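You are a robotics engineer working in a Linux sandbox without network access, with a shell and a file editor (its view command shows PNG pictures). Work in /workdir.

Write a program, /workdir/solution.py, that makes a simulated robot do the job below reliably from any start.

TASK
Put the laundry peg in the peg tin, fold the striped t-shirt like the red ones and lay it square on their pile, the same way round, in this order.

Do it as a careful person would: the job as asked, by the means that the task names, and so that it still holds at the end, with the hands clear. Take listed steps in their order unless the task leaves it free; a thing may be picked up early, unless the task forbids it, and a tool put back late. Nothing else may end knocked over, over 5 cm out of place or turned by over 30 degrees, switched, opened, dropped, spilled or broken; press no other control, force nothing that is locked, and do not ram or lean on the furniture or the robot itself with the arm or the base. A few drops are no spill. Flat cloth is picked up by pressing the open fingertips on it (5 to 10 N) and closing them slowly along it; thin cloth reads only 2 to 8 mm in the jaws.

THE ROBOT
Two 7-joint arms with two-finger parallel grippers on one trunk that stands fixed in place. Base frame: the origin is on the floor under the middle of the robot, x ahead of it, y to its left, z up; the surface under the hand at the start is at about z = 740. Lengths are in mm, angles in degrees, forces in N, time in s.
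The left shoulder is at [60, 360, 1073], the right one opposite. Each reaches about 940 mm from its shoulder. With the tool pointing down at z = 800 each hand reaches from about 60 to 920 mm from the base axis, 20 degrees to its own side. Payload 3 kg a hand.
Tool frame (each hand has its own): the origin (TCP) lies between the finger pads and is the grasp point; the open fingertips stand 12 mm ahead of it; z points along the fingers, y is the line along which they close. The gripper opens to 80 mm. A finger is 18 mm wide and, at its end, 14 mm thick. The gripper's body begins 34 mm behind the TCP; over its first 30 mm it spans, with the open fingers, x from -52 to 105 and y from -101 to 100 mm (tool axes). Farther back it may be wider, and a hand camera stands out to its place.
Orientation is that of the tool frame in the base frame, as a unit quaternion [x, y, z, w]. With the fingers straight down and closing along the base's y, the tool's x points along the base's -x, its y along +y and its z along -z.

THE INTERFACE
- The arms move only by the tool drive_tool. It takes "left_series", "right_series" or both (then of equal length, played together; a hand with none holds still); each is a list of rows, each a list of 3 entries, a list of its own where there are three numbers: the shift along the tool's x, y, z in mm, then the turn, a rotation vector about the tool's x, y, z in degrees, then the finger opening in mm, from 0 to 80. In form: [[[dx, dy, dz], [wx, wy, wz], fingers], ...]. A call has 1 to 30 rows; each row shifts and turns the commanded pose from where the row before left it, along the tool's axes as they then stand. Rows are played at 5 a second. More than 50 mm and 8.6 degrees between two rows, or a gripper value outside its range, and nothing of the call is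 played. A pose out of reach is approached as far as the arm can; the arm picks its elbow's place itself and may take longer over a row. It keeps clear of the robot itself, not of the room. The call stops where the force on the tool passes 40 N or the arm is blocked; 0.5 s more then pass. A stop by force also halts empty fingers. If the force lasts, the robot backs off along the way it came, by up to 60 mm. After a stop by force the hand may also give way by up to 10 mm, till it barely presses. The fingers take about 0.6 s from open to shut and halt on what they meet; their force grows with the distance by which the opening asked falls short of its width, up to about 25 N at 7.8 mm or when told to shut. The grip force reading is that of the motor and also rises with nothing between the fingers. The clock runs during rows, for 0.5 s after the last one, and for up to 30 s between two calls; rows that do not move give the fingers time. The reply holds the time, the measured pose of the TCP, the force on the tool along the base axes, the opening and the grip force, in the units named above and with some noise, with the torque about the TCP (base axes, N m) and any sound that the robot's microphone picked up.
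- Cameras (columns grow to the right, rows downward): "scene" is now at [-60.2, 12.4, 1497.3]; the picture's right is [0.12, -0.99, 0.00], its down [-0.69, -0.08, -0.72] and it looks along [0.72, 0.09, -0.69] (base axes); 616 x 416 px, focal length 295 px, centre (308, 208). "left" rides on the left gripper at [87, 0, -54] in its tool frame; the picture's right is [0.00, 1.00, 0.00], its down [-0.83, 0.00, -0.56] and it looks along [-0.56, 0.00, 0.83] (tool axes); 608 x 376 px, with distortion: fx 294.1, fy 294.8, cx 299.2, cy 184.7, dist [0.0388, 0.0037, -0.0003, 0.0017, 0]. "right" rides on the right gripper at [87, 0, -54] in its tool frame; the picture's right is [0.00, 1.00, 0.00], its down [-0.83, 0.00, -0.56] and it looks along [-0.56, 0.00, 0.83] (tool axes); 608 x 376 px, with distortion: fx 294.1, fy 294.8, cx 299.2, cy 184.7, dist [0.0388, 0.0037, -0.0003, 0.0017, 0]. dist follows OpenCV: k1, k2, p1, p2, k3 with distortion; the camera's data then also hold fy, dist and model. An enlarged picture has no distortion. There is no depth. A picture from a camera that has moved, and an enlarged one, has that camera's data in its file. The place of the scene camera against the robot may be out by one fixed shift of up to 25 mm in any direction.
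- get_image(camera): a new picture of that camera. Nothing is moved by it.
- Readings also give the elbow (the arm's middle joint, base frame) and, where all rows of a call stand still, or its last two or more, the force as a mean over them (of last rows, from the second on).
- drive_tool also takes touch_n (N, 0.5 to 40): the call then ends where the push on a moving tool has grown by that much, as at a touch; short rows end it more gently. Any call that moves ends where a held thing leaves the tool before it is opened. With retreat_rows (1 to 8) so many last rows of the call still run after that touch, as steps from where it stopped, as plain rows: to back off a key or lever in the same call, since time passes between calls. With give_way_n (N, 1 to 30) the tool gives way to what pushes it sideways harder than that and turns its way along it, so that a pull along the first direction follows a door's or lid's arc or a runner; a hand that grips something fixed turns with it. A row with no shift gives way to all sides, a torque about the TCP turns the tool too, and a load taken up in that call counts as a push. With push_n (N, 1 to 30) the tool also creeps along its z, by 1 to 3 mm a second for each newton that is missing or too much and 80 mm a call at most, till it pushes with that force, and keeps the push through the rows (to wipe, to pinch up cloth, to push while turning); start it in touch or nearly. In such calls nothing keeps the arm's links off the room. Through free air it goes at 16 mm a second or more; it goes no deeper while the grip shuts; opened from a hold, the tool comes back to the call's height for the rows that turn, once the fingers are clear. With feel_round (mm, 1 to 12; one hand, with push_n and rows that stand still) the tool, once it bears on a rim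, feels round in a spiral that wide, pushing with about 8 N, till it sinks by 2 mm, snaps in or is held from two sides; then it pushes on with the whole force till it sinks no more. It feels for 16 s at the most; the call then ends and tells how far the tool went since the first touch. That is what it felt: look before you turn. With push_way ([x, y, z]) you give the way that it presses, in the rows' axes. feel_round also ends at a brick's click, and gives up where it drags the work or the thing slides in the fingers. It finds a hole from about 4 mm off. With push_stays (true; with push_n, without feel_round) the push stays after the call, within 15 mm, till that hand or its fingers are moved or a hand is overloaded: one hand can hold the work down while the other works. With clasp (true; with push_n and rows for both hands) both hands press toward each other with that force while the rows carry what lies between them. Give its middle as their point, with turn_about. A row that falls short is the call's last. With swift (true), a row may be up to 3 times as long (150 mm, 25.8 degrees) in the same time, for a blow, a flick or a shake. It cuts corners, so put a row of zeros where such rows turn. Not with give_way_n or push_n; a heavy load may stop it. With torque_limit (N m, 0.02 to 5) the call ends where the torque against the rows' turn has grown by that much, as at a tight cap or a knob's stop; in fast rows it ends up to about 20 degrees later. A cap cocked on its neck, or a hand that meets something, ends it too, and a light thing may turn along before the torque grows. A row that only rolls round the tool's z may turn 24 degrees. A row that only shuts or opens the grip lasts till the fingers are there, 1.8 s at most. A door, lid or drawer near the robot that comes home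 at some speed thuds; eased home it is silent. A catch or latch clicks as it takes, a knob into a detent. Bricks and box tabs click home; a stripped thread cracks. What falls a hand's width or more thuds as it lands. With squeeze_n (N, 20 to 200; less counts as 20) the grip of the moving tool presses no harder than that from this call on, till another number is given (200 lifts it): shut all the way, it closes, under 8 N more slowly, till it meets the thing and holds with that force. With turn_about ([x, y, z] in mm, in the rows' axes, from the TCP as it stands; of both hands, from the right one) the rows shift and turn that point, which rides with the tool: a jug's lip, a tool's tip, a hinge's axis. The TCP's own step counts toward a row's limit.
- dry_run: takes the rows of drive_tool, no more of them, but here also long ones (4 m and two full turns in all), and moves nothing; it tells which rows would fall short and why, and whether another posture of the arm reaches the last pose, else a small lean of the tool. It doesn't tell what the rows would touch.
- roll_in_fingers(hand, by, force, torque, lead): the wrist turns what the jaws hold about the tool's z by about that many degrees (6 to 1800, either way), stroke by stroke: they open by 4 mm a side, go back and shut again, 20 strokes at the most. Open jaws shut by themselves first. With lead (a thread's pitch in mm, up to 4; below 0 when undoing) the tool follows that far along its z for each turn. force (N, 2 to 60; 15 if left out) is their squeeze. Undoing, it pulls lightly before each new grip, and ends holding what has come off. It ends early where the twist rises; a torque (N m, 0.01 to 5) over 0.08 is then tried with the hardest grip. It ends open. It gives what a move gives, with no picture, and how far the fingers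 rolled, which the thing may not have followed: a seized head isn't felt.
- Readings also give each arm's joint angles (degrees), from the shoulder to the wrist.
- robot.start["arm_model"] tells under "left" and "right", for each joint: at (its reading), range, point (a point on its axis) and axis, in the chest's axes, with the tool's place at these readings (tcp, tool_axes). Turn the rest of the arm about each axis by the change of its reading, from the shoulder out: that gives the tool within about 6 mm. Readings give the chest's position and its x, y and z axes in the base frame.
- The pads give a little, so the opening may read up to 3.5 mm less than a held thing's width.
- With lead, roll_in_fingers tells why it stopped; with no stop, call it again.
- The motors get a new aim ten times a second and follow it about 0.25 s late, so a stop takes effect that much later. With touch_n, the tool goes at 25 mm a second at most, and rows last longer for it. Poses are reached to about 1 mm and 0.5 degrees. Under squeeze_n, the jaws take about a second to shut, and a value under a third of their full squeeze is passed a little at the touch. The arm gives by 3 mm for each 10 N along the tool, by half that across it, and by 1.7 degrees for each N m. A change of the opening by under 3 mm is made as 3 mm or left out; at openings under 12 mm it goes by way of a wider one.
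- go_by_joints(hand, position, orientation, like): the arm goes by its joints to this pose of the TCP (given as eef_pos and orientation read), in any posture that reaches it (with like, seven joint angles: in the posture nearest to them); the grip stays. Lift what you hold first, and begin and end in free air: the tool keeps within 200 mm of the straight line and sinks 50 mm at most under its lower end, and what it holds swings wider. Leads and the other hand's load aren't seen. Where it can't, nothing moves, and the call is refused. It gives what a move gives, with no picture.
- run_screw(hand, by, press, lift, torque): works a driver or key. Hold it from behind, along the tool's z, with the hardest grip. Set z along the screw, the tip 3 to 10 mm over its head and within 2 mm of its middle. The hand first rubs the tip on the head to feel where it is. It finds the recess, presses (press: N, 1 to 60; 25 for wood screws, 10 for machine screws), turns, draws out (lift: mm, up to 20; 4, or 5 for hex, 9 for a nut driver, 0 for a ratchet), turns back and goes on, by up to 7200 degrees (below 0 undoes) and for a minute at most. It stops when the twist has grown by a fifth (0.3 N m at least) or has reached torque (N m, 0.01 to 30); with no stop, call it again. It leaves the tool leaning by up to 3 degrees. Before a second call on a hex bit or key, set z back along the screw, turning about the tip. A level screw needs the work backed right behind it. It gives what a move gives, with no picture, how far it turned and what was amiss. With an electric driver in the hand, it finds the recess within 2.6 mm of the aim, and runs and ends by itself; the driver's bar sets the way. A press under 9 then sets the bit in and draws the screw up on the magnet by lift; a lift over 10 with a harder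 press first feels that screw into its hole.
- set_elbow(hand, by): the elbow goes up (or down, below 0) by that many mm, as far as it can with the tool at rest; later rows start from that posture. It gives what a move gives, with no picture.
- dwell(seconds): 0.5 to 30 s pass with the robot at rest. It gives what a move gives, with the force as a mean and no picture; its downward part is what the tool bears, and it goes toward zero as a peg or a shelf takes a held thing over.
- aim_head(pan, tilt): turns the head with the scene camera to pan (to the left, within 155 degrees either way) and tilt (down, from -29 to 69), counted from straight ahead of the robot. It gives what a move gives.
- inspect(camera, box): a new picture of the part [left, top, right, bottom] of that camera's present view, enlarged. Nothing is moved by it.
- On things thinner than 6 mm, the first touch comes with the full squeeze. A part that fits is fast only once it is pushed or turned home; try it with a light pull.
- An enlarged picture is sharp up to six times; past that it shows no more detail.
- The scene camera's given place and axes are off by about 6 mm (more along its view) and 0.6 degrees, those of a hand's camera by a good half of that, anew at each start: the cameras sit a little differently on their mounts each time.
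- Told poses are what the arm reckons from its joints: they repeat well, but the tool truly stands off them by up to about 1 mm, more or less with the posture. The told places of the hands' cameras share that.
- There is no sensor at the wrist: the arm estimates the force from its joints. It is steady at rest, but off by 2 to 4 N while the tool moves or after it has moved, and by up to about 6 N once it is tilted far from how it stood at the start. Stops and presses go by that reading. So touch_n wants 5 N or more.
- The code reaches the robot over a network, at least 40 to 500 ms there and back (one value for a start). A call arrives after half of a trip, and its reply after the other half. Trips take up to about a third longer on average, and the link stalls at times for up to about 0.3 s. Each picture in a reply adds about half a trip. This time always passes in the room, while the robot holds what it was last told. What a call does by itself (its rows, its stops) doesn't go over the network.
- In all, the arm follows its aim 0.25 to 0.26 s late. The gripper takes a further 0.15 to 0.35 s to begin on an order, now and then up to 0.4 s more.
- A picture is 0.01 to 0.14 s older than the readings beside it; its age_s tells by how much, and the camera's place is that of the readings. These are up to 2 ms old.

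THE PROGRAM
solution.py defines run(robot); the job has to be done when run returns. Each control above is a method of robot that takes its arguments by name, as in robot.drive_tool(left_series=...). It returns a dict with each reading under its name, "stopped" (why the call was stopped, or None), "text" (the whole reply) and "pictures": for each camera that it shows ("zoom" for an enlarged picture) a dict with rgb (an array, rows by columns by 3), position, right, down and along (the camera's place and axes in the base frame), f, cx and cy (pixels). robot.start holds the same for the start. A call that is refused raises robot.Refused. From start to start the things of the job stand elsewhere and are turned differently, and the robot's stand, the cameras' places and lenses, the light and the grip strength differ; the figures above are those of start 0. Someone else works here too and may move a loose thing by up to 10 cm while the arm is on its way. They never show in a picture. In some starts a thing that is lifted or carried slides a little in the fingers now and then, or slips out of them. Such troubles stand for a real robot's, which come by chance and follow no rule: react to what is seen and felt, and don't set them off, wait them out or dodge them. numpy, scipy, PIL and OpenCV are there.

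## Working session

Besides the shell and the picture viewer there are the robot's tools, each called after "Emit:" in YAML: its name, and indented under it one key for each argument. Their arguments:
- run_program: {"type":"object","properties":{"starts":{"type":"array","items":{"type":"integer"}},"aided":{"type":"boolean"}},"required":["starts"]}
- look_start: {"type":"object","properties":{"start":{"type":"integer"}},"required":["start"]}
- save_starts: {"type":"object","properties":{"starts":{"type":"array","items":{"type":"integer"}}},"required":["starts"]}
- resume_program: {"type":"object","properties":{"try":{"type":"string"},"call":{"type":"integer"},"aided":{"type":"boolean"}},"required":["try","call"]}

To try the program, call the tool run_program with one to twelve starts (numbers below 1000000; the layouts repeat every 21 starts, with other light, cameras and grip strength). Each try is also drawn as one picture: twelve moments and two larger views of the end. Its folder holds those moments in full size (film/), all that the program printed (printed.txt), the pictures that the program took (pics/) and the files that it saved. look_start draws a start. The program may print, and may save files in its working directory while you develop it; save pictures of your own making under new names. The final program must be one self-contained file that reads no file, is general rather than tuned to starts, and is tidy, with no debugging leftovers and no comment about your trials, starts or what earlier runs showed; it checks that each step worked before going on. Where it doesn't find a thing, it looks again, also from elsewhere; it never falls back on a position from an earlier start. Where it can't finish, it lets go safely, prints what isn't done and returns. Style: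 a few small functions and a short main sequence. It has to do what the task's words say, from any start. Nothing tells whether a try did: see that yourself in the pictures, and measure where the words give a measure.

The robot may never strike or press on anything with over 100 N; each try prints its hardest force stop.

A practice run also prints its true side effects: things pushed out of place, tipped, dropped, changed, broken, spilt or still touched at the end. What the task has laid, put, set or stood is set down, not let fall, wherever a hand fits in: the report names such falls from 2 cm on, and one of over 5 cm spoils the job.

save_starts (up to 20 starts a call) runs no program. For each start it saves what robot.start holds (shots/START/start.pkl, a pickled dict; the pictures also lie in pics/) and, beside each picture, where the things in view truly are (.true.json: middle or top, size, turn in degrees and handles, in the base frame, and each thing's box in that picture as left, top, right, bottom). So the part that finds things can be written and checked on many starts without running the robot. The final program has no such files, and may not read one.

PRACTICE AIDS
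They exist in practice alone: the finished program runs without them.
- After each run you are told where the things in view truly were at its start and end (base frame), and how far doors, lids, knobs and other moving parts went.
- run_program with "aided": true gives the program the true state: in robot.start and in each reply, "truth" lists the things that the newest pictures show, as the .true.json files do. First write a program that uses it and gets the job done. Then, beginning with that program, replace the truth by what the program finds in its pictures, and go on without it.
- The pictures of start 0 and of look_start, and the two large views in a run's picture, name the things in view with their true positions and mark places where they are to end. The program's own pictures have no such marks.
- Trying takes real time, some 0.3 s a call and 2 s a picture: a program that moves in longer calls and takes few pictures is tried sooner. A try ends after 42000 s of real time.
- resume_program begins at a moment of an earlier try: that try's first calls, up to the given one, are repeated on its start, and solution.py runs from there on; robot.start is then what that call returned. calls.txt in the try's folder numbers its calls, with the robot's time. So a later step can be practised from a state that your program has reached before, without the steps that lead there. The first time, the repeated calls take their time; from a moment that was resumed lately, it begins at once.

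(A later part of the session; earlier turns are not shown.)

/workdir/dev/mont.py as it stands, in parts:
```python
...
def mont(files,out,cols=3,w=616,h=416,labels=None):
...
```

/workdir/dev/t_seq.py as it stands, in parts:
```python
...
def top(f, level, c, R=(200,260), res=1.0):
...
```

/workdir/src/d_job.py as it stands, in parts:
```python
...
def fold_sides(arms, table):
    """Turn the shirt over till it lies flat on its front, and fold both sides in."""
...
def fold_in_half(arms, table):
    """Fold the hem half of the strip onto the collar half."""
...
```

```bash
cd /workdir && cp -r src src_034 && python3 dev/story.py runs/034_start96 runs/034_start85 runs/034_start91 | cut -c1-220 | head -230
```

```text
===== runs/034_start96
  #38/53 pinch_corner .
  #44/63 take_far_corner right
  #52/88 !!!! hang_taut stopped in row 7 (left hand): the held thing left the too 0.0/23 2.7/19
  #53/91 take_far_corner right
  #61/116 v16 401 0.30 [[229,285],[-147,152]] d236 b 4.4/28 2.7/19
  #61/116 regrip keep  left 
  #70/136 v18 338 0.24 [[229,312],[154,24]] d432 F 4.4/28 3.6/27
  #70/136 LAY False
  #75/150 v19 flatness 0.85
  #75/150 v19 near_crease (Lie([591.7,-344.1],78.2),37.17)
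  #80/162 v20 385 0.17 [[178,372],[149,6]] d418 b 3.0/13 2.5/28
  #80/162 LAY True
  #85/175 v21 flatness 0.79
  #85/175 v21 near_crease (Lie([611.2,-316.5],90.4),3.17)
  #90/187 v22 357 0.17 [[172,372],[136,12]] d418 F 3.0/28 2.5/28
  #90/187 LAY True
  #95/200 v23 flatness 0.84
  #95/200 v23 near_crease (Lie([601.8,-348.2],90.9),2.12)
  #95/200 v23 lies_true True
  #100/212 fold_in_half .
  #101/215 v24 outline_of ([602.2,-127.7],415.92,161.78,91.29)
  #101/215 !!!! fold_in_half the sides are not folded neatly 80.0/0 80.0/0
  #101/215 let_go .
  #105/220 v25 covers_pile False
  #107/222 v26 find_pile ([826.9,-602.4],229,189,8.65)
  #107/222 pinch_corner .
  #113/234 take_far_corner right
  #121/258 v29 481 0.27 [[142,44],[-122,364]] d222 b 3.8/28 3.0/28
  #121/258 regrip keep  right 
  #130/275 v31 288 0.77 [[86,144],[-42,347]] d292 b 3.2/28 3.0/28
  #132/278 take_far_corner left
  #140/297 v33 291 0.71 [[86,130],[-32,351]] d306 b 3.0/28 1.9/28
  #142/299 take_far_corner right
  #150/323 v35 499 0.41 [[155,24],[-99,372]] d208 b 4.4/5 1.9/28
  #150/323 regrip keep  left 
  #159/341 v37 312 0.27 [[215,334],[-105,372]] d432 b 4.4/5 2.3/28
  #159/341 regrip keep  left 
  #168/361 v39 514 0.24 [[160,-6],[-161,337]] d250 b 4.2/4 4.0/28
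  #168/361 regrip keep  right 
  #177/384 v41 357 0.15 [[172,342],[-194,337]] d348 F 3.0/28 4.0/28
  #177/384 regrip keep  left 
  #186/406 v43 526 0.39 [[169,359],[-142,27]] d236 b 3.0/28 2.3/28
  #186/406 regrip keep  right 
  #195/425 v45 382 0.23 [[193,359],[99,0]] d432 F 2.1/28 2.3/28
  #195/425 LAY False
  #200/439 v46 flatness 0.95
  #200/439 v46 near_crease (Lie([616.6,-337.4],89.5),16.04)
  #205/450 v47 366 0.11 [[215,334],[166,-6]] d432 b 2.9/12 2.3/28
  #205/450 LAY True
  #210/463 v48 flatness 0.71
  #210/463 v48 near_crease (Lie([603.5,-340.2],90.9),3.63)
  #215/474 v49 379 0.20 [[160,378],[131,0]] d446 F 2.1/28 2.5/28
  #215/474 LAY True
  #220/488 v50 flatness 0.69
  #220/488 v50 near_crease (Lie([600.6,-341.2],89.0),2.90)
  #220/488 v50 lies_true True
===== runs/034_start85
  #38/54 pinch_corner .
  #44/64 take_far_corner right
  #52/89 v15 428 0.40 [[253,316],[-128,201]] d250 b 3.4/4 3.8/24
  #52/89 regrip keep  left 
  #61/113 v17 366 0.26 [[221,352],[166,18]] d446 F 3.4/4 4.0/5
  #61/113 LAY False
  #66/128 v18 flatness 0.71
  #66/128 v18 near_crease (Lie([622.8,-258.3],85.7),9.51)
  #74/148 v19 383 0.17 [[178,378],[131,-6]] d446 b 3.4/10 3.8/24
  #74/148 LAY True
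  #79/161 v20 flatness 0.98
  #79/161 v20 near_crease (Lie([622.8,-239.2],87.9),6.68)
  #84/173 v21 357 0.16 [[187,365],[160,6]] d418 F 2.9/24 2.5/24
  #84/173 LAY True
  #89/187 v22 flatness 0.79
  #89/187 v22 near_crease (Lie([621.5,-249.1],89.9),3.25)
  #89/187 v22 lies_true True
  #94/199 fold_in_half .
  #95/201 v23 outline_of ([622.9,-19.2],400.95,162.58,95.44)
  #95/201 !!!! fold_in_half the sides are not folded neatly 80.0/0 80.0/0
  #95/201 let_go .
  #99/209 v24 covers_pile False
  #101/211 v25 find_pile ([835.4,-435.4],229,189,12.65)
  #101/211 pinch_corner .
  #107/224 take_far_corner right
  #115/249 v28 501 0.39 [[160,6],[-58,381]] d208 b 4.2/4 2.4/21
  #115/249 regrip keep  left 
  #124/267 !!!! hang_taut stopped in row 3 (left hand): the held thing left the too 0.0/19 3.4/24
  #125/269 take_far_corner right
  #133/291 v31 537 0.30 [[241,340],[-110,18]] d264 b 3.0/24 3.1/24
  #133/291 regrip keep  right 
  #142/311 v33 372 0.29 [[137,372],[93,12]] d390 F 2.1/24 3.3/24
  #142/311 LAY False
  #147/323 v34 flatness 0.47
  #147/323 v34 near_crease (Lie([611.3,-223.7],85.9),17.94)
  #152/334 v35 284 0.11 [[197,315],[166,55]] d418 b 3.6/9 3.6/24
  #152/334 LAY True
  #157/346 v36 flatness 0.56
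  #157/346 v36 near_crease (Lie([615.9,-269.2],85.7),22)
  #162/358 v37 325 0.25 [[184,378],[130,49]] d446 F 1.5/24 2.2/24
  #162/358 LAY True
  #167/371 v38 flatness 0.95
  #167/371 v38 near_crease (Lie([630.4,-288.6],90.5),18.56)
  #172/382 v39 370 0.13 [[193,359],[166,-6]] d432 b 2.9/24 2.1/25
  #172/382 LAY True
  #177/395 v40 flatness 0.88
  #177/395 v40 near_crease (Lie([638.9,-219.0],91.3),2.35)
  #182/406 v41 364 0.21 [[162,391],[130,24]] d432 F 2.7/8 2.2/24
  #182/406 LAY True
  #187/419 v42 flatness 0.98
  #187/419 v42 near_crease (Lie([626.8,-251.5],88.9),3.70)
  #187/419 v42 lies_true True
  #192/430 fold_in_half .
  #193/432 v43 outline_of ([631.8,-26.0],414.56,163.57,92.25)
  #193/432 !!!! fold_in_half the sides are not folded neatly 80.0/0 80.0/0
  #193/432 let_go .
  #197/439 v44 covers_pile False
  #199/441 v45 find_pile ([835.7,-435.0],229,189,12.26)
  #199/441 pinch_corner .
  #209/460 !!!! pinch_corner the fingers took no cloth 
  #210/462 pinch_corner .
  #219/480 !!!! pinch_corner the fingers took no cloth 
  #220/482 pinch_corner .
  #229/500 !!!! pinch_corner the fingers took no cloth 
  #230/502 pinch_corner .
  #238/520 take_far_corner left
  #246/544 v51 502 0.22 [[72,414],[-154,14]] d236 b 2.2/24 4.3/3
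  #246/544 regrip keep  right 
  #255/562 !!!! hang_taut stopped in row 6 (right hand): the held thing left the to 3.0/24 0.0/19
  #256/564 take_far_corner left
  #264/590 v54 544 0.28 [[148,-6],[-216,324]] d278 b 3.0/24 3.1/24
  #264/590 regrip keep  right 
  #273/612 !!!! hang_taut stopped in row 6 (left hand): the held thing left the too 0.0/19 3.1/24
  #274/614 take_far_corner right
  #282/635 v57 539 0.23 [[160,-6],[-224,304]] d278 F 2.5/24 3.1/24
  #282/635 regrip keep  right 
  #291/654 v59 461 0.24 [[217,346],[-236,280]] d334 b 2.9/24 3.1/24
  #291/654 regrip keep  left 
  #300/678 !!!! hang_taut stopped in row 7 (right hand): the held thing left the to 2.9/24 0.0/18
  #301/680 take_far_corner left
  #309/700 v62 549 0.36 [[181,353],[-123,6]] d250 b 2.9/24 3.4/24
  #309/700 regrip keep  right 
===== runs/034_start91
  #45/77 pinch_corner .
  #51/93 take_far_corner right
  #59/116 !!!! hang_taut stopped in row 7 (right hand): the held thing left the to 4.5/32 0.9/0
  #60/118 take_far_corner left
  #68/141 v17 479 0.70 [[253,310],[-135,170]] d194 b 4.3/30 4.4/32
  #70/143 take_far_corner right
  #78/173 v19 506 0.96 [[241,346],[-141,132]] d194 b 3.2/31 4.4/31
  #80/176 take_far_corner left
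  #88/204 v21 511 0.20 [[253,322],[-248,314]] d306 b 3.2/31 4.8/7
  #88/204 regrip keep  left 
  #97/230 v23 556 0.40 [[205,335],[-142,6]] d250 b 3.2/31 3.2/31
  #97/230 regrip keep  right 
  #106/250 v25 368 0.26 [[167,333],[119,18]] d376 b 2.0/31 3.2/32
  #106/250 LAY False
  #111/265 v26 flatness 0.42
  #111/265 v26 near_crease (Lie([588.9,-222.5],78.6),33.94)
  #116/278 v27 333 0.15 [[172,372],[148,43]] d446 F 1.8/31 2.6/4
  #116/278 LAY True
  #121/292 v28 flatness 0.74
  #121/292 v28 near_crease (Lie([624.4,-286.2],90.3),14.02)
  #121/292 v28 lies_true True
  #126/305 fold_in_half .
  #127/308 v29 outline_of ([634.6,-70.0],410.19,172.14,96.87)
  #127/308 !!!! fold_in_half the sides are not folded neatly 79.8/0 79.8/0
  #127/308 let_go .
  #131/315 v30 covers_pile False
  #133/317 v31 find_pile ([739.3,-454.2],229,189,9.27)
  #133/317 pinch_corner .
  #139/329 take_far_corner right
  #147/353 v34 467 0.34 [[166,12],[-60,347]] d208 b 3.6/31 3.2/28
  #147/353 regrip keep  left 
  #156/378 v36 368 0.20 [[130,6],[217,328]] d390 F 3.6/31 3.5/5
  #156/378 regrip keep  left 
  #165/401 v38 518 0.34 [[125,18],[-146,374]] d222 b 3.6/32 3.6/31
  #165/401 regrip keep  right 
  #174/424 v40 343 0.44 [[52,347],[-255,329]] d348 b 2.9/31 3.8/31
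  #176/427 take_far_corner left
  #184/455 !!!! hang_taut it slipped out of the fingers 2.9/31 0.0/24
  #185/457 take_far_corner left
  #193/480 v43 526 0.34 [[149,360],[-166,32]] d208 b 2.7/31 2.1/31
  #193/480 regrip keep  right 
  #202/501 v45 391 0.62 [[11,355],[-5,0]] d292 F 1.8/31 2.2/31
  #204/504 take_far_corner left
  #212/530 v47 530 0.23 [[119,378],[-160,18]] d222 b 1.8/31 2.3/31
  #212/530 regrip keep  right 
```

```bash
cd /workdir && cat dev/t_strip.py; cat dev/mont.py; cat dev/story.py; ls runs/034_start96
```

```text
import sys,glob,pickle,numpy as np,cv2
sys.path.insert(0,'/workdir/dev'); from mont import mont
from t_seq import top
ims,labs=[],[]
for d in sorted(glob.glob(sys.argv[1])):
    fs=sorted(glob.glob(d+'/*fold_in_half.pkl'))
    if not fs: continue
    f=fs[-1]; side=[g for g in sorted(glob.glob(d+'/*fold_sides.pkl')) if g<f][-1]
    pic,a,k,truth=pickle.load(open(f,'rb')); c=(np.array(a[0])+a[1])/2
    ims.append(np.vstack([top(side,745,(c[0]+25,c[1]),(190,250),1.0),top(f,752,(c[0]-40,c[1]),(125,250),1.0)])); labs.append(d.split('/')[-1]+' '+f.split('/')[-1][:3])
k=int(sys.argv[2]) if len(sys.argv)>2 else 0
mont(ims[k:k+8],'/workdir/pics/strip.png',4,500,630,labs[k:k+8])
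import sys,cv2,numpy as np,os
def mont(files,out,cols=3,w=616,h=416,labels=None):
    ims=[]
    for i,f in enumerate(files):
        im=cv2.imread(f) if isinstance(f,str) else f.copy()
        s=min(w/im.shape[1],h/im.shape[0]); im=cv2.resize(im,None,fx=s,fy=s,interpolation=cv2.INTER_CUBIC if s>1 else cv2.INTER_AREA)
        c=np.zeros((h,w,3),np.uint8); c[:im.shape[0],:im.shape[1]]=im[:h,:w]
        lab=labels[i] if labels else (os.path.basename(f)[:-4] if isinstance(f,str) else '')
        cv2.putText(c,lab,(5,18),0,0.55,(0,0,255),2); ims.append(c)
    while len(ims)%cols: ims.append(np.zeros((h,w,3),np.uint8))
    cv2.imwrite(out,np.vstack([np.hstack(ims[i:i+cols]) for i in range(0,len(ims),cols)]))
if __name__=='__main__':
    mont(sys.argv[4:],'/workdir/pics/'+sys.argv[1]+'.png',int(sys.argv[2]),int(sys.argv[3]),int(int(sys.argv[3])*0.675))
import sys,re
for path in sys.argv[1:]:
    print('=====',path)
    t='0'; started=False; v=''; w=''
    for line in open(path+'/log.txt'):
        s=line.strip()
        m=re.match(r'#(\d+) t([\d.]+)',s)
        if m: t=f'#{m[1]}/{float(m[2]):.0f}'; w=' '.join(a+'/'+b for a,b in re.findall(r' w([\d.]+) g(\d+)',s))
        if s.startswith('view'): v=s.split()[1][:3]
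        if s.startswith('> pinch_corner'): started=True
        if not started: continue
        s=re.sub(r'\.00','',s).replace(', ',',')
        if s.startswith('< hang_taut'): print(' ',t,v,s[17:-1].replace('front False','b').replace('front True','F').replace('span ','').replace('mis ','').replace('depth ','d'),w)
        elif s.startswith('> regrip'): print(' ',t,'regrip keep',s.split(')')[-1].split('[')[0])
        elif s.startswith('> lay_across'): print(' ',t,'LAY',s.split()[-1])
        elif re.match('> (take_far|pinch_corner|fold_in_half|lay_on_pile|carry_to|move_shirt|let_go)',s): print(' ',t,s[2:].replace('. ','')[:30])
        elif re.match('< (flatness|near_crease|lies_true|outline_of|overhang|find_pile|covers|lies_sq)',s): print(' ',t,v,s[2:])
        elif s.startswith('< pinch_far_side'): print(' ',t,'pinched',w)
        elif s.startswith('!') and 'fold_sides' not in s: print(' ',t,'!!!!',s[3:70],w)
calls.txt
film
film.png
log.txt
pics
printed.txt
solution.py
v01_.pkl
v01_.png
v02_.pkl
v02_.png
v03_put_peg_in_tin.pkl
v03_put_peg_in_tin.png
v04_pick_peg.pkl
v04_pick_peg.png
v05_pick_peg.pkl
v05_pick_peg.png
v06_put_peg_in_tin.pkl
v06_put_peg_in_tin.png
v07_pick_peg.pkl
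v07_pick_peg.png
v08_pick_peg.pkl
v08_pick_peg.png
v09_bring_peg_to_tin.pkl
v09_bring_peg_to_tin.png
v10_bring_peg_to_tin.pkl
v10_bring_peg_to_tin.png
v11_peg_in_tin.pkl
v11_peg_in_tin.png
v12_find_pile.pkl
v12_find_pile.png
v13_pinch_corner.pkl
v13_pinch_corner.png
v14_take_far_corner.pkl
v14_take_far_corner.png
v15_take_far_corner.pkl
v15_take_far_corner.png
v16_hang_taut.pkl
v16_hang_taut.png
v17_regrip.pkl
v17_regrip.png
v18_hang_taut.pkl
v18_hang_taut.png
v19_fold_sides.pkl
v19_fold_sides.png
v20_hang_taut.pkl
v20_hang_taut.png
v21_fold_sides.pkl
v21_fold_sides.png
v22_hang_taut.pkl
v22_hang_taut.png
v23_fold_sides.pkl
v23_fold_sides.png
v24_fold_in_half.pkl
v24_fold_in_half.png
v25_covers_pile.pkl
v25_covers_pile.png
v26_find_pile.pkl
v26_find_pile.png
v27_pinch_corner.pkl
v27_pinch_corner.png
v28_take_far_corner.pkl
v28_take_far_corner.png
v29_hang_taut.pkl
v29_hang_taut.png
v30_regrip.pkl
v30_regrip.png
v31_hang_taut.pkl
v31_hang_taut.png
v32_take_far_corner.pkl
v32_take_far_corner.png
v33_hang_taut.pkl
v33_hang_taut.png
v34_take_far_corner.pkl
v34_take_far_corner.png
v35_hang_taut.pkl
v35_hang_taut.png
v36_regrip.pkl
v36_regrip.png
v37_hang_taut.pkl
v37_hang_taut.png
v38_regrip.pkl
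v38_regrip.png
v39_hang_taut.pkl
v39_hang_taut.png
v40_regrip.pkl
v40_regrip.png
v41_hang_taut.pkl
v41_hang_taut.png
v42_regrip.pkl
v42_regrip.png
v43_hang_taut.pkl
v43_hang_taut.png
v44_regrip.pkl
v44_regrip.png
v45_hang_taut.pkl
v45_hang_taut.png
v46_fold_sides.pkl
v46_fold_sides.png
v47_hang_taut.pkl
v47_hang_taut.png
v48_fold_sides.pkl
v48_fold_sides.png
v49_hang_taut.pkl
v49_hang_taut.png
v50_fold_sides.pkl
v50_fold_sides.png
```

```bash
cd /workdir && for d in runs/034_start*; do echo $d; python3 dev/story.py $d | grep -E "outline_of|!!!! (fold_in|lay_on|carry|square|slide|draw|make)|overhang|lies_true" | cut -c1-150; done; echo; for d in runs/028_start*; do echo $d $(python3 dev/story.py $d | grep -E "outline_of" | head -2| cut -c1-150); done; cat > dev/t_strip2.py <<'E'
import sys,glob,pickle,numpy as np,cv2
sys.path.insert(0,'/workdir/dev'); from mont import mont
from t_seq import top
ims,labs=[],[]
for d in sorted(glob.glob(sys.argv[1])):
  for f in sorted(glob.glob(d+'/*fold_in_half.pkl')):
    side=[g for g in sorted(glob.glob(d+'/*fold_sides.pkl')) if g<f][-1]
    pic,a,k,truth=pickle.load(open(f,'rb')); c=(np.array(a[0])+a[1])/2
    ims.append(np.vstack([top(side,745,(c[0]+25,c[1]),(190,250),1.0),top(f,752,(c[0]-40,c[1]),(125,250),1.0)])); labs.append(d.split('/')[-1]+' '+f.split('/')[-1][:3])
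k=int(sys.argv[2]) if len(sys.argv)>2 else 0
print(len(ims))
mont(ims[k:k+8],'/workdir/pics/strip.png',4,500,630,labs[k:k+8])
E
python3 dev/t_strip2.py 'runs/034_start*' 0
```

```text
runs/034_start100
  #128/265 v29 lies_true True
  #134/280 v30 outline_of ([618.2,-27.0],416,160,90)
  #134/280 !!!! fold_in_half the sides are not folded neatly 80.2/0 79.8/0
runs/034_start101
runs/034_start85
  #89/187 v22 lies_true True
  #95/201 v23 outline_of ([622.9,-19.2],400.95,162.58,95.44)
  #95/201 !!!! fold_in_half the sides are not folded neatly 80.0/0 80.0/0
  #187/419 v42 lies_true True
  #193/432 v43 outline_of ([631.8,-26.0],414.56,163.57,92.25)
  #193/432 !!!! fold_in_half the sides are not folded neatly 80.0/0 80.0/0
runs/034_start86
  #171/364 v39 lies_true True
  #177/378 v40 outline_of ([624.7,-28.9],408.60,167.60,93.69)
  #177/378 !!!! fold_in_half the sides are not folded neatly 79.9/0 79.9/0
  #257/563 v58 lies_true True
  #263/576 v59 outline_of ([627.2,-17.6],403.58,177.98,90.35)
  #272/597 v60 outline_of ([635.1,81.9],214.39,187.65,96.71)
  #283/613 v63 outline_of ([639.3,75.4],215.26,183.75,97.43)
  #323/694 v69 outline_of ([665.7,-244.7],241.26,209.71,1.85)
  #323/694 v69 overhang 41.63
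  #337/720 !!!! slide stopped in row 4 (right hand): the force on the tool passed i 79.9/0
  #337/720 !!!! draw_pile stopped in row 4 (right hand): the force on the tool pass 79.9/0
  #337/720 !!!! make_room stopped in row 4 (right hand): the force on the tool pass 79.9/0
runs/034_start88
  #97/177 v23 lies_true True
  #103/190 v24 outline_of ([612.2,-40.1],420.57,178.65,90.33)
  #112/209 v25 outline_of ([618.8,66.1],212.11,184.22,94.40)
  #124/226 v28 outline_of ([620.3,63.4],208.57,180.31,92.25)
  #158/287 v33 outline_of ([638.9,-246.6],231.36,186.40,6.84)
  #158/287 v33 overhang 12.05
runs/034_start89
  #86/158 v22 lies_true False
  #106/207 v26 lies_true False
  #126/255 v30 lies_true False
  #213/465 v48 lies_true True
  #219/479 v49 outline_of ([636.3,-77.7],418.92,172.47,91.56)
  #228/500 v50 outline_of ([635.2,21.9],218.78,169.17,92.79)
  #239/517 v53 outline_of ([637.6,26.2],214.39,172.25,98.13)
  #273/581 v58 outline_of ([656.4,-274.2],234.76,190.37,9.46)
  #273/581 v58 overhang 11.64
  #347/758 v73 lies_true False
runs/034_start90
  #115/264 v28 lies_true False
  #135/317 v32 lies_true True
  #141/332 v33 outline_of ([643.8,-4.3],388.75,152.52,97.59)
  #141/332 !!!! fold_in_half the sides are not folded neatly 79.6/0 79.9/0
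runs/034_start91
  #121/292 v28 lies_true True
  #127/308 v29 outline_of ([634.6,-70.0],410.19,172.14,96.87)
  #127/308 !!!! fold_in_half the sides are not folded neatly 79.8/0 79.8/0
runs/034_start92
  #128/277 v28 lies_true False
  #148/328 v32 lies_true True
  #154/342 v33 outline_of ([609.0,-105.7],393.19,164.55,94.65)
  #163/364 v34 outline_of ([598.0,-21.4],218.18,169.04,94.97)
  #174/385 v37 outline_of ([597.8,-20.0],216.29,163.63,94.67)
  #197/432 v40 outline_of ([653.4,-308.2],249.29,173.28,9.46)
  #197/432 v40 overhang 16.34
runs/034_start96
  #95/200 v23 lies_true True
  #101/215 v24 outline_of ([602.2,-127.7],415.92,161.78,91.29)
  #101/215 !!!! fold_in_half the sides are not folded neatly 80.0/0 80.0/0
  #220/488 v50 lies_true True
runs/034_start97
  #199/463 v44 lies_true True
  #205/477 v45 outline_of ([622.8,-24.7],422.29,178.16,90.69)
  #214/498 v46 outline_of ([620.6,78.7],222,188,90)
  #225/519 v49 outline_of ([624.6,83.7],218,180,90)
  #240/558 v50 outline_of ([646.6,-250.1],248.28,190.68,11.73)
  #240/558 v50 overhang 12.34
runs/034_start99
  #91/170 v22 lies_true True
  #97/182 v23 outline_of ([601.4,-26.6],411.12,162.39,91.99)
  #97/182 !!!! fold_in_half the sides are not folded neatly 79.9/0 79.9/0

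runs/028_start63 #96/194 v23 outline_of ([618.8,-35.2],423.35,187.80,88.82) #105/214 v24 outline_of ([621.4,69.3],218.86,193.29,88.78)
runs/028_start66 #147/359 v31 outline_of ([618.7,-33.6],399.60,182.01,92.19) #156/382 v32 outline_of ([618.1,60.1],222.03,183.76,98.13)
runs/028_start69 #140/266 v34 outline_of ([648.4,-33.9],418.58,194.30,91.45) #149/287 v35 outline_of ([655.1,67.0],218,194,90)
runs/028_start71 #169/365 v39 outline_of ([627.8,-111.7],419,195.31,-89.30) #251/547 v54 outline_of ([623.8,-118.5],398.69,193.43,91.22)
runs/028_start72 #144/295 v35 outline_of ([628.6,-22.2],408.79,187.38,91.19) #153/316 v36 outline_of ([630.5,82.9],221.94,187.74,96.84)
runs/028_start73 #121/296 v27 outline_of ([610.6,-42.3],425.78,179.83,89.58) #130/318 v28 outline_of ([614.4,63.3],212.39,186.87,89.20)
runs/028_start74 #143/316 v32 outline_of ([614.2,-42.1],418.58,186,90) #152/337 v33 outline_of ([618.9,61.8],217.47,192.59,91.33)
runs/028_start75
runs/028_start77 #86/181 v21 outline_of ([624.0,-26.5],415.68,179.46,91.51) #95/203 v22 outline_of ([622.5,74.4],213.29,183.55,92.86)
runs/028_start79 #106/236 v24 outline_of ([622.0,-81.0],423.27,190.10,-89.08) #118/263 v25 outline_of ([613.1,45.3],213.39,195.30,86.63)
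runs/028_start82 #106/262 v25 outline_of ([615.6,-51.2],433.06,182.71,87.80) #115/286 v26 outline_of ([625.4,61.0],211.55,189.47,87.71)
runs/028_start83 #103/243 v24 outline_of ([621.7,-42.4],412,182,90) #112/265 v25 outline_of ([621.7,57.0],220.52,182.28,87.40)
13
```

View /workdir/pics/strip.png

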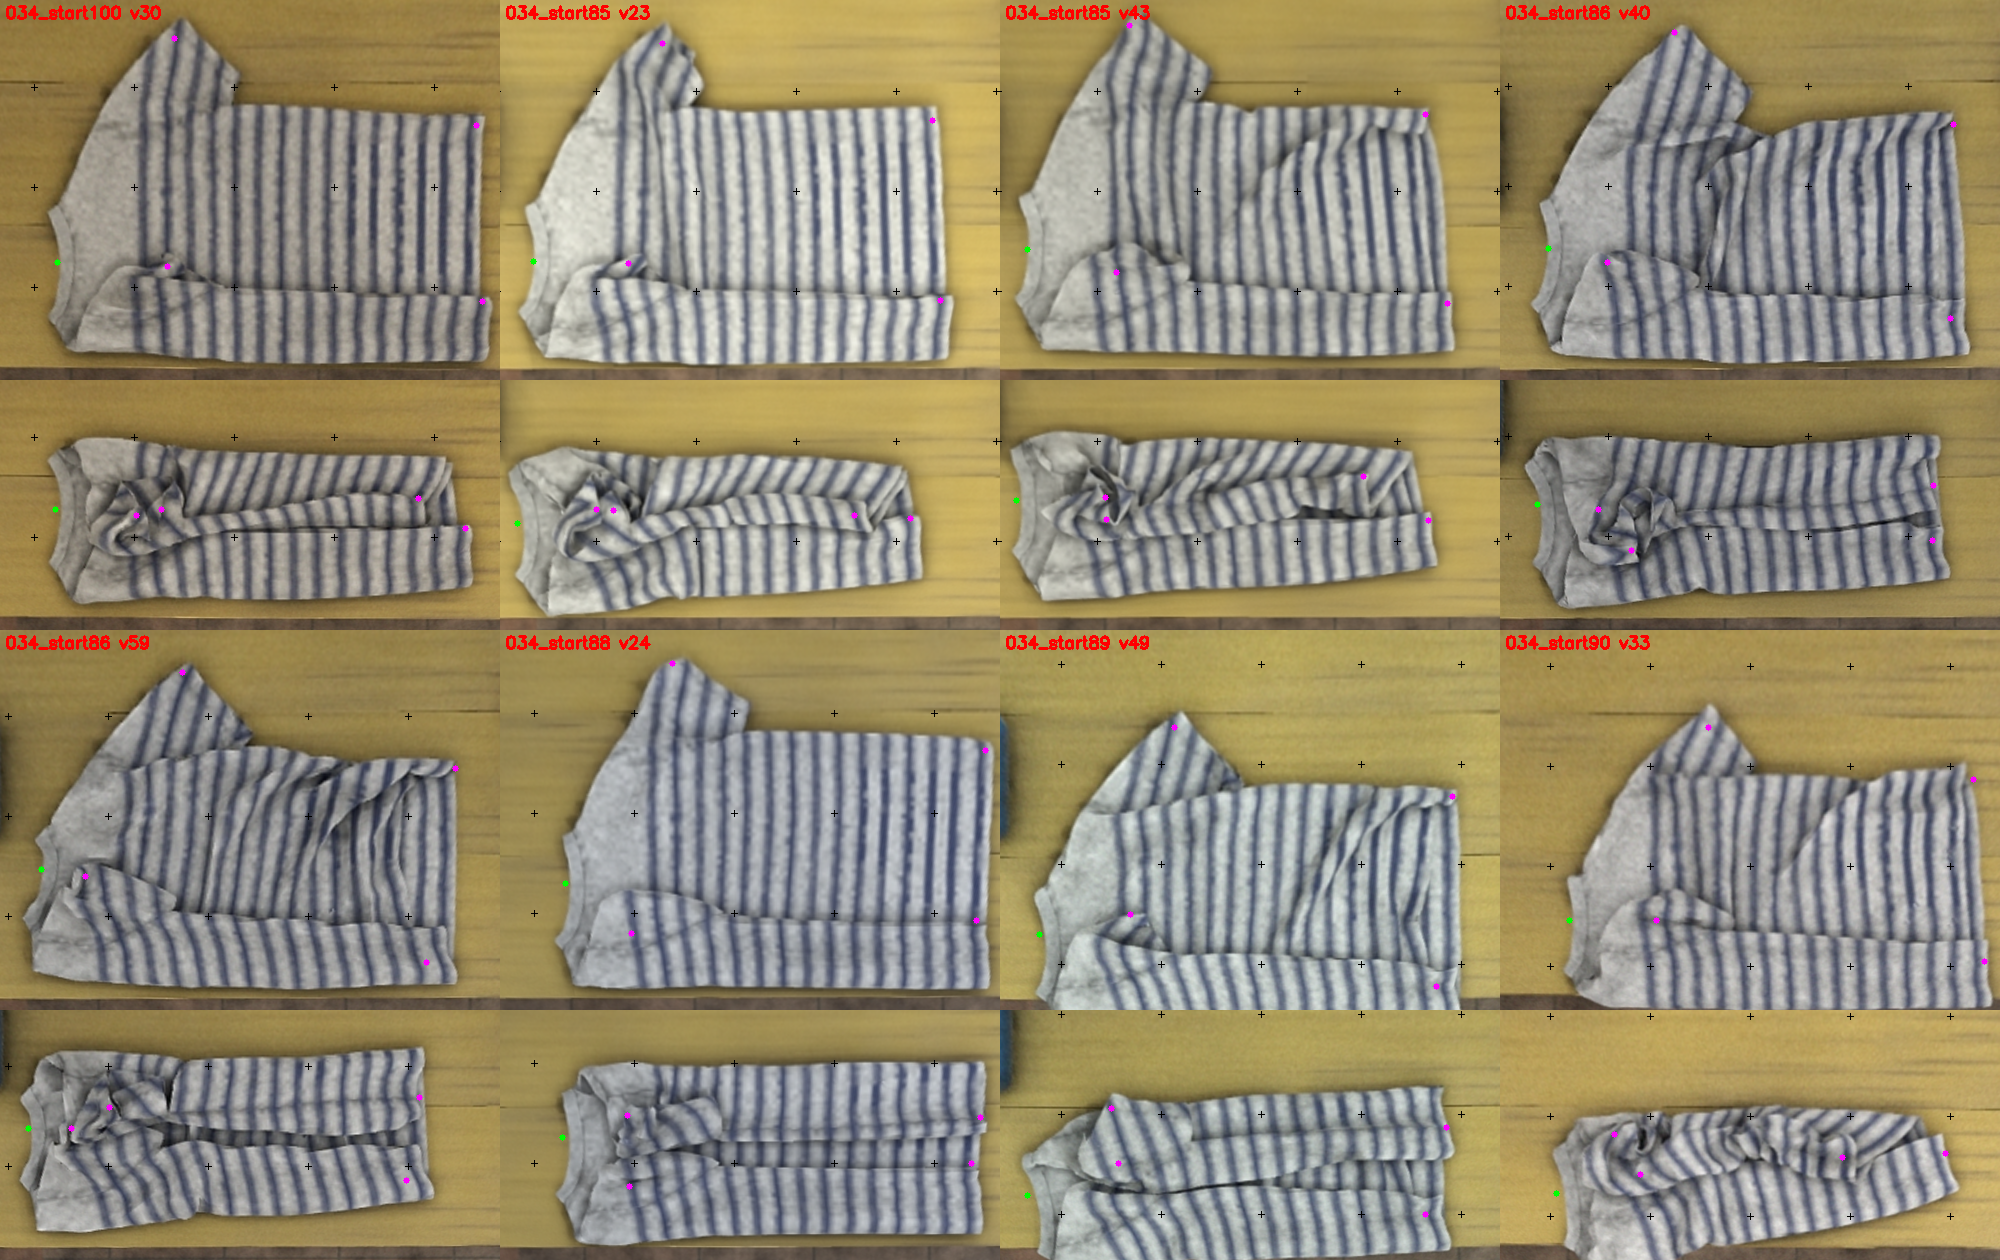

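```bash
cd /workdir && diff src_028/d_job.py src/d_job.py | head -330; diff src_028/a_head.py src/a_head.py; diff src_028/c_move.py src/c_move.py
```

```text
203c203
<     """Take the shirt by the corner that sticks out at its near left."""
---
>     """Take the shirt by the corner that sticks out at its near left. Plain cloth, near the collar, is for the left hand."""
206,207c206,209
<     tip = farthest_tip(view.points(view.shirt(clear_of_tin & (view.x > table.edge))), way(120), 36)
<     hand = 'right' if np.linalg.norm(tip - shoulder('right')[:2]) < 805 else 'left'
---
>     mask = view.shirt(clear_of_tin & (view.x > table.edge))
>     tip = farthest_tip(view.points(mask), way(120), 36)
>     hand = 'left' if abs(view.at(view.stripes(mask), tip)) < 0.5 else 'right'
>     hand = hand if np.linalg.norm(tip - shoulder(hand)[:2]) < 805 else OTHER[hand]
259,260c261,262
< def sleeve_hand(hang):
<     """The hand that has the sleeve, if the shirt hangs by a sleeve and the hem corner on the same side."""
---
> def hangs_by_one_side(hang):
>     """Whether the left hand has a sleeve, and the right one the hem corner on the same side."""
263,265c265
<     if parts[0] != parts[1] and sides[0] == sides[1] and all(near):
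<         return 'left' if parts[0] == 'sleeve' else 'right'
<     return None
---
>     return hang.misfit < MISFIT and parts == tuple(PARTS.values()) and sides[0] == sides[1] and all(near)
277c277,279
<                 cost = worse + (gap if kept == 'hem' else 30 + 3 * gap) + 150 * (part == kept or side != kept_side)
---
>                 diagonal = int(side != kept_side)
>                 changes_left = 2 if part == kept else diagonal if kept == PARTS[keeper] else 4 - diagonal
>                 cost = worse + (gap if kept == 'hem' else 30 + 3 * gap) + 150 * changes_left
318c320
<                 if hang.misfit < MISFIT and sleeve_hand(hang):
---
>                 if hangs_by_one_side(hang):
342a345
>     pose gives the hands' aims for their places, in the air or once the edge is down.
355,356c358,360
<     """Fold the side that is held at these (u, v) over onto the shirt. The far sleeve lands on the near one."""
<     inward, turn = -side * lie.axes[0], wrap(lie.angle - 90, 180)
---
>     """Fold the near (-1) or far (1) side, held at these (u, v), onto the shirt. The far sleeve lands on the near one."""
>     inward, turn = -side * lie.axes[0], lie.angle - 90
>     creases = {'left': CREASE, 'right': CREASE - 7 * (side > 0)}          # the hem end spreads when it is carried
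361,363c365,367
<     fold_over(arms, {hand: lie.place([side * CREASE, v]) for hand, (_, v) in grips.items()},
<               {hand: (u - CREASE) * inward for hand, (u, _) in grips.items()},
<               {hand: 27 if side == lie.far and v > LENGTH / 2 else 14 for hand, (_, v) in grips.items()}, pose)
---
>     fold_over(arms, {hand: lie.place([side * creases[hand], v]) for hand, (_, v) in grips.items()},
>               {hand: (u - creases[hand]) * inward for hand, (u, _) in grips.items()},
>               {'left': 27 if side > 0 else 14, 'right': 14}, pose)
371,372d374
<     sleeve = sleeve_hand(hang)
<     side, hem = SIDE[sleeve], OTHER[sleeve]
374,378c376,380
<          for hand, part in ((hem, 'hem'), (sleeve, 'sleeve'))}
<     run = np.sqrt((span_of(arms) - 14) ** 2 - (u[sleeve] - u[hem]) ** 2)
<     grips = {hem: (u[hem], GRIPS['hem'][1]), sleeve: (u[sleeve], GRIPS['hem'][1] + run)}
<     y = table.free_middle(18 * side - 62) - side * LENGTH / 2
<     far = min(farthest_x(hand, y + side * v, 895) for hand, (_, v) in grips.items())
---
>          for hand, part in PARTS.items()}
>     run = np.sqrt((span_of(arms) - 14) ** 2 - (u['left'] - u['right']) ** 2)
>     grips = {'left': (u['left'], GRIPS['hem'][1] + run), 'right': (u['right'], GRIPS['hem'][1])}
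>     y = table.free_middle(-44) - LENGTH / 2
>     far = min(farthest_x(hand, y + v, 895) for hand, (_, v) in grips.items())
380,381c382,383
<             farthest_x(sleeve, y + side * GRIPS['sleeve'][1], 832) - GRIPS['sleeve'][0] - JAW / 2)
<     lie, paths = Lie((x, y), 90 * side), {}
---
>             farthest_x('left', y + GRIPS['sleeve'][1], 832) - GRIPS['sleeve'][0] - JAW / 2)
>     lie, paths = Lie((x, y), 90), {}
383c385
<         end = np.append(lie.place([-lie.far * (u - 6), v]), TABLE + TIPS + 20)
---
>         end = np.append(lie.place([6 - u, v]), TABLE + TIPS + 20)
387c389
<     fold_side(arms, lie, grips, -lie.far)
---
>     fold_side(arms, lie, grips, -1)
391,395c393,396
< def pinch_far_side(arms, table, points, lies):
<     """Take the far edge by the sleeve and by the hem. Returns the part that each hand has."""
<     sleeve = 'left' if lies['sleeve'].axes[1, 1] > 0 else 'right'
<     parts, aims, inward = {sleeve: 'sleeve', OTHER[sleeve]: 'hem'}, {}, {}
<     for hand, part in parts.items():
---
> def pinch_far_side(arms, table, points, lies, to_fold):
>     """Take the far edge by the sleeve and by the hem. To fold the sleeve, take it nearer to its tip."""
>     aims, inward = {}, {}
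>     for hand, part in PARTS.items():
397c398
<         u, v = (GRIPS[part] + [JAW / 2, 0]) * [lie.far, 1]
---
>         u, v = GRIPS[part] + [JAW / 2, 0]
399,400c400,401
<             own = lie.own(points)
<             v = min(v + 4, own[np.abs(own[:, 0] - u) < 5, 1].max(initial=v) - 15)
---
>             own, u = lie.own(points), u + 20 * to_fold
>             v = min(v + 4, own[np.abs(own[:, 0] - u) < 5, 1].max(initial=v - 20 * to_fold) - 15)
402,403c403,404
<         aims[hand] = on_table(hand, [min(x, farthest_x(hand, y, 835)), y], facing(hand) + wrap(lie.angle - 90, 180))
<         inward[hand] = -lie.far * lie.axes[0]
---
>         aims[hand] = on_table(hand, [min(x, farthest_x(hand, y, 835)), y], facing(hand) + lie.angle - 90)
>         inward[hand] = -lie.axes[0]
405d405
<     return parts
408,411c408,411
< def lies_true(lie, lies):
<     """Whether the far corners are where the near crease says they should be."""
<     hem, sleeve = (lie.own(lies[part].place(corner * [lie.far, 1])) * [lie.far, 1] - corner for part, corner in CORNERS.items())
<     return np.all(np.abs(hem) < [30, 35]) and np.all(np.abs(sleeve + [9, 10]) < [36, 50])
---
> def lies_true(points, lie, lies):
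>     """Whether the far corners and the collar are where the near crease says they should be."""
>     hem, sleeve = (lie.own(lies[part].place(corner)) - corner for part, corner in CORNERS.items())
>     return np.all(np.abs([*hem, *(sleeve + [9, 10]), neck_offset(lie.own(points))]) < [30, 35, 36, 50, 22])
415c415,416
<     """Turn the shirt over till it lies flat on its front, and fold both sides in. Returns the collar's heading."""
---
>     """Turn the shirt over till it lies flat on its front, and fold both sides in."""
>     uneven = 0
426c427,429
<             if flat < 0.22:
---
>             uneven += int(flat < 0.6) + 2 * int(flat < 0.22)
>             if uneven > 2:              # it is twisted in itself: let it hang from one corner again
>                 uneven = 0
429,433c432,436
<             parts = pinch_far_side(arms, table, points, lies)
<             if exact and hang.front and flat > 0.55 and crooked < 16 and lies_true(lie, lies):
<                 grips = {hand: (abs(lie.own(arms.now(hand).place[:2])[0]), 1.025 * GRIPS[part][1] - 4) for hand, part in parts.items()}
<                 fold_side(arms, lie, grips, lie.far)
<                 return lie.angle
---
>             ready = exact and hang.front and flat > 0.6 and crooked < 16 and lies_true(points, lie, lies)
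>             pinch_far_side(arms, table, points, lies, ready)
>             if ready:
>                 return fold_side(arms, lie, {hand: (lie.own(arms.now(hand).place[:2])[0], 1.025 * GRIPS[part][1] - 4)
>                                              for hand, part in PARTS.items()}, 1)
438c441
< def pinch_right_end(arms, table, points, box, far, inset, height):
---
> def pinch_right_end(arms, table, points, box, far, pose, inset, height):
440c443
<     lie, spots = Lie(box.centre, 90 + wrap(box.angle - 90, 180)), {}
---
>     lie, spots = Lie(box.centre, box.angle), {}
447c450
<     aims = side_by_side(far, {hand: np.append(spot - opening / 2 * lie.axes[1], TABLE + TIPS) for hand, spot in spots.items()})
---
>     aims = pose({hand: np.append(spot - opening / 2 * lie.axes[1], TABLE + TIPS) for hand, spot in spots.items()})
449c452
<     arms.travel({hand: raised(aim._replace(place=aim.place + [0, 130 * SIDE[hand], 0]), 130) for hand, aim in aims.items()})
---
>     arms.travel({hand: [aside(table, hand), Aim(aim.place + [0, 130 * SIDE[hand], 130], aim.turn)] for hand, aim in aims.items()})
454,455c457,458
< def fold_in_half(arms, table, angle):
<     """Fold the right half of the strip onto the left one. Returns whether the collar half is then on top."""
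---
> def fold_in_half(arms, table):
>     """Fold the hem half of the strip onto the collar half."""
458,459c461,462
<     strip = outline_of(points, angle)
<     if strip.length < 385 or abs(strip.width - FOLDED[1]) > 30:
---
>     strip = outline_of(points, 90)
>     if strip.length < 385 or abs(strip.width - FOLDED[1]) > 25 or bulge(points, strip) > 18:
461,463c464,465
<     collar_on_top, leftward = way(angle)[1] < 0, way(90 + wrap(strip.angle - 90, 180))
<     spots = pinch_right_end(arms, table, points, strip, 'right', 30, 13)
<     crease = strip.centre + (strip.length / 2 - (FOLDED[0] + 2 if collar_on_top else FOLDED[0] - 16)) * way(strip.angle)
---
>     spots, leftward = pinch_right_end(arms, table, points, strip, 'right', side_by_side, 30, 13), way(strip.angle)
>     crease = strip.centre + (strip.length / 2 - FOLDED[0] + 21) * leftward          # it will roll out a little when lifted
465,471c467,468
< 
<     def pose(places, _):
<         aims, share = side_by_side('right', places), np.clip((places['left'][1] + 40) / 130, 0, 1)
<         dodge = tilt(-20 * share, 90) * tilt(5 * share, 0)          # the left wrist makes way for the right forearm
<         return {**aims, 'left': aims['left']._replace(turn=dodge * aims['left'].turn)}
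<     fold_over(arms, {hand: spots[hand] + reaches[hand] for hand in SIDE}, reaches, dict.fromkeys(SIDE, 22), pose)
<     return collar_on_top
---
>     fold_over(arms, {hand: spots[hand] + reaches[hand] for hand in SIDE}, reaches, dict.fromkeys(SIDE, 22),
>               lambda places, _: side_by_side(places))
498,500c495,497
< def slide(arms, start, end, top, force):
<     """Press the right hand's open fingertips on what is this high at most, and draw it from one aim to the other."""
<     arms.travel({'right': [raised(start, top + z, 80) for z in (100, 30, 4)]})
---
> def slide(arms, start, end):
>     """Press the right hand's open fingertips on the pile, and draw it from one aim to the other."""
>     arms.travel({'right': [raised(start, PILE_TOP - TABLE + z, 80) for z in (100, 30, 4)]})
502,503c499,500
<         arms.move({'right': [arms.now('right')] * 5}, push_n=min(force, 9))
<         if arms.readings['right_contact_force'][2] > min(force, 9) / 2:
---
>         arms.move({'right': [arms.now('right')] * 5}, push_n=9)
>         if arms.readings['right_contact_force'][2] > 4.5:
505,506c502,503
<     arms.move({'right': [arms.now('right')] * 3}, push_n=force)
<     arms.move({'right': raised(end, arms.now('right').place[2] - end.place[2])}, step=force - 2, push_n=force)
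---
>     arms.move({'right': [arms.now('right')] * 3}, push_n=16)
>     arms.move({'right': raised(end, arms.now('right').place[2] - end.place[2])}, step=14, push_n=16)
513c510
<         slide(arms, on_table('right', pile.centre, yaw), on_table('right', spot, 10), PILE_TOP - TABLE, 16)
---
>         slide(arms, on_table('right', pile.centre, yaw), on_table('right', spot, 10))
567c564
< def carry_to_pile(arms, table, points, collar_on_top):
---
> def carry_to_pile(arms, table, points):
570,571c567,568
<     far, inset = 'right' if collar_on_top == (abs(wrap(pile.angle)) < 90) else 'left', 26
<     spots = pinch_right_end(arms, table, points, packet, far, inset, 19)
---
>     far, inset = 'left' if abs(wrap(pile.angle)) < 90 else 'right', 26
>     spots = pinch_right_end(arms, table, points, packet, far, lambda places: along_crease(far, places), inset, 19)
573,574c570,571
<     end = pile.centre + (inset - 4 - packet.length / 2) * way(pile.angle)
<     across, hang = wrap(pile.angle, 180) + 90 * SIDE[far], packet.length - inset
---
>     end, hang = pile.centre + (inset - 13 - packet.length / 2) * way(pile.angle), packet.length - inset
>     top, turn = end + (hang + 35) * way(pile.angle), wrap(pile.angle + 90 - axis)
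576,587c573,583
<     def aims(middle, axis, z):
<         return side_by_side(far, {hand: np.append(middle + half * way(axis), z + TIPS)
<                                   for hand, half in ((far, APART / 2), (OTHER[far], -APART / 2))})
< 
<     def over(run, up, lean=0, opening=None):
<         return {hand: Aim(aim.place, tilt(lean, pile.angle) * aim.turn, opening)
<                 for hand, aim in aims(end + run * way(pile.angle), across, PILE_TOP + up).items()}
<     top, turn = end + (hang + 25) * way(pile.angle), wrap(across - axis)
<     arms.carry(in_turn(aims(start + [0, 30], axis, TABLE + 100), aims(start + [0, 30], axis + 0.25 * turn, TABLE + 195),
<                        aims(0.75 * start + 0.25 * top, axis + 0.55 * turn, PILE_TOP + hang + 25),
<                        over(hang + 25, hang + 22)), step=30, rest=3)
<     arms.carry(in_turn(over(hang - 8, hang - 25), over(hang / 2, hang / 2 - 8), over(35, 36, 12), over(0, 18, 20)), step=28)
---
>     def aims(middle, turned, z, lean=0, opening=None):
>         half = APART / 2 * way(axis + turned * turn)
>         places = {far: np.append(middle + half, z + TIPS), OTHER[far]: np.append(middle - half, z + TIPS)}
>         return along_crease(far, places, lean, opening)
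> 
>     def over(run, up, lean, opening=None):
>         return aims(end + run * way(pile.angle), 1, PILE_TOP + up, lean, opening)
>     arms.carry(in_turn(aims(start + [0, 30], 0, TABLE + 100), aims(start + [0, 30], 0.25, TABLE + 195),
>                        aims(0.75 * start + 0.25 * top, 0.55, PILE_TOP + hang + 30, 10), over(hang + 35, hang + 27, 30)),
>                step=30, rest=3)
>     arms.carry(in_turn(over(hang - 8, hang - 20, 28), over(hang / 2, hang / 2 - 8, 22), over(35, 36, 20), over(0, 18, 20)), step=28)
589c585
<     arms.move(in_turn(*[over(-9, 16, 20, gap)] * 3, over(-24, 60, 20), over(-30, 130)), step=35)
---
>     arms.move(in_turn(*[over(-9, 17, 20, gap)] * 3, over(-24, 60, 20), over(-30, 130, 0)), step=35)
594c590
< def lay_on_pile(arms, table, collar_on_top):
---
> def lay_on_pile(arms, table):
596,597c592,594
<     packet = outline_of(view.points(view.shirt()), 90)
<     if abs(packet.length - FOLDED[0]) > 35 or abs(packet.width - FOLDED[1]) > 35:
---
>     points = view.points(view.shirt())
>     packet = outline_of(points, 90)
>     if abs(packet.length - FOLDED[0] + 12) > 30 or abs(packet.width - FOLDED[1]) > 27 or bulge(points, packet) > 20:
602c599
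<     carry_to_pile(arms, table, view.points(view.shirt()), collar_on_top)
---
>     carry_to_pile(arms, table, view.points(view.shirt()))
605a603
>     """The points that the folded shirt covers."""
607c605,614
<     return outline_of(view.points(view.footprint(view.shirt(), 12)), table.pile.angle)
---
>     return view.points(view.footprint(view.shirt(), 12))
> 
> 
> def tuck_in(arms, lie, side, row, edge, line):
>     """Push one side of the folded shirt from this edge back to the line, with the fingertips just above the pile."""
>     def aim(u, up=0):
>         return Aim(np.append(lie.place([side * (u + 9), row]), PILE_TOP + TIPS + 3 + up), upright(wrap(lie.angle, 180) + 90), 30)
>     arms.travel({'right': [aim(edge + 18, 120), aim(edge + 18, 20)]})
>     arms.move({'right': [aim(edge + 18), aim(line - 13), aim(line - 13), aim(edge + 15)]}, step=14)      # it springs back
>     arms.travel({'right': aim(edge + 15, 120)})
611,615c618,623
<     """Slide the folded shirt under the fingertips till its edges are over the pile's. Returns whether they are."""
<     pile, packet = table.pile, packet_on_pile(arms, table)
<     for _ in range(2):
<         shift, turn = pile.centre - packet.centre, np.clip(wrap(pile.angle - packet.angle), -8, 8)
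<         if overhang(packet, pile) < 15 or not 7 < np.linalg.norm(shift) + abs(turn) < 70:
---
>     """Tuck in what sticks out at the folded shirt's sides. Returns whether it then lies square on the pile."""
>     lie = Lie(table.pile.centre, table.pile.angle)
>     points = packet_on_pile(arms, table)
>     for _ in range(5):
>         side, row, edge, line = sticking_out(lie.own(points))
>         if not 8 < edge - line < 45:
617,620c625,628
<         spot, yaw = packet.centre + 20 * unit(shift), wrap(pile.angle, 180)
<         slide(arms, on_table('right', spot, yaw), on_table('right', spot + shift, yaw + turn), 74, 7)
<         packet = packet_on_pile(arms, table)
<     return overhang(packet, pile) < 27
---
>         tuck_in(arms, lie, side, row, edge, line)
>         points = packet_on_pile(arms, table)
>     packet = outline_of(points, lie.angle)
>     return overhang(packet, table.pile) < 26 and bulge(points, packet) < 15
630,631c638,639
<     done = False
<     while not done and not arms.late():
---
>     done = covered = False
>     while not done and not arms.late(400 if covered else 100):
633c641
<             if table.home and covers_pile(arms, table):
---
>             if covered:
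636c644,646
<             lay_on_pile(arms, table, fold_in_half(arms, table, fold_sides(arms, table)))
---
>             fold_sides(arms, table)
>             fold_in_half(arms, table)
>             lay_on_pile(arms, table)
640a651
>         covered = done or covers_pile(arms, table)
642c653
<         push_pile_home(arms, table, done or covers_pile(arms, table))
4c4,5
< given as (u, v): u across from its centre line, v from the hem toward the collar.
---
> given as (u, v): u across from its centre line, v from the hem toward the collar. The shirt is
> folded lying across the table with its collar to the left, so u grows away from the robot.
24a26
> PARTS = {'left': 'sleeve', 'right': 'hem'}
28c30
< PATIENCE = 1000.0                  # seconds after which nothing is begun anew
---
> PATIENCE = 1100.0                  # seconds after which nothing is begun anew
50,59c50,70
< def side_by_side(far, places):
<     """Both hands close together, leaning away from each other; the far one has its camera toward the other."""
<     near = OTHER[far]
<     axis = heading(places[far] - places[near])
<     duck = np.clip((places[near][2] - 830) / 5, 0, 15)          # the near wrist has to pass under the far arm
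<     leans = {far: [(apart, 0) for apart in range(-20, 0, 2)] + [(0, lean) for lean in range(0, 76, 2)],
<              near: [(20, lean) for lean in np.arange(duck, 76, 2)]}
<     return {hand: first_in_reach(hand, (Aim(places[hand], tilt(lean, outward(hand, places[hand])) * upright(yaw, apart, yaw))
<                                         for apart, lean in leans[hand]), 702)
<             for hand, yaw in ((far, axis), (near, axis + 30 * SIDE[far]))}
---
> def leaning_out(hand, place, turn, least=0.0, opening=None):
>     """The hand at this place and turned like this, then leant outward as far as the reach asks for."""
>     return first_in_reach(hand, (Aim(place, tilt(lean, outward(hand, place)) * turn, opening)
>                                  for lean in np.arange(least, 76, 2)), 702)
> 
> 
> def side_by_side(places):
>     """Both hands close together, the right one farther out, leaning so that their wrists keep clear of each other."""
>     left, right = places['left'], places['right']
>     axis, duck, dodge = heading(right - left), np.clip((left[2] - 830) / 5, 0, 15), np.clip((left[1] + 40) / 130, 0, 1)
>     near = leaning_out('left', left, upright(axis - 30, 20, axis - 30), duck)
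>     far = [Aim(right, upright(axis, lean, axis)) for lean in range(-20, 0, 2)] + [leaning_out('right', right, upright(axis))]
>     return {'right': first_in_reach('right', far, 702),
>             'left': near._replace(turn=tilt(-20 * dodge, 90) * tilt(5 * dodge, 0) * near.turn)}
> 
> 
> def along_crease(far, places, lean=0.0, opening=None):
>     """Both hands square to the crease between them and leaning about it, with their cameras outward."""
>     axis = heading(places[far] - places[OTHER[far]])
>     turns = {far: upright(axis + 180), OTHER[far]: upright(axis, 20, axis)}
>     return {hand: leaning_out(hand, place, tilt(lean, axis - 90) * turns[hand], 0, opening) for hand, place in places.items()}
111,112c122,123
<     def late(self):
<         return self.readings['time_s'] > PATIENCE
---
>     def late(self, needed=0):
>         return self.readings['time_s'] + needed > PATIENCE
```

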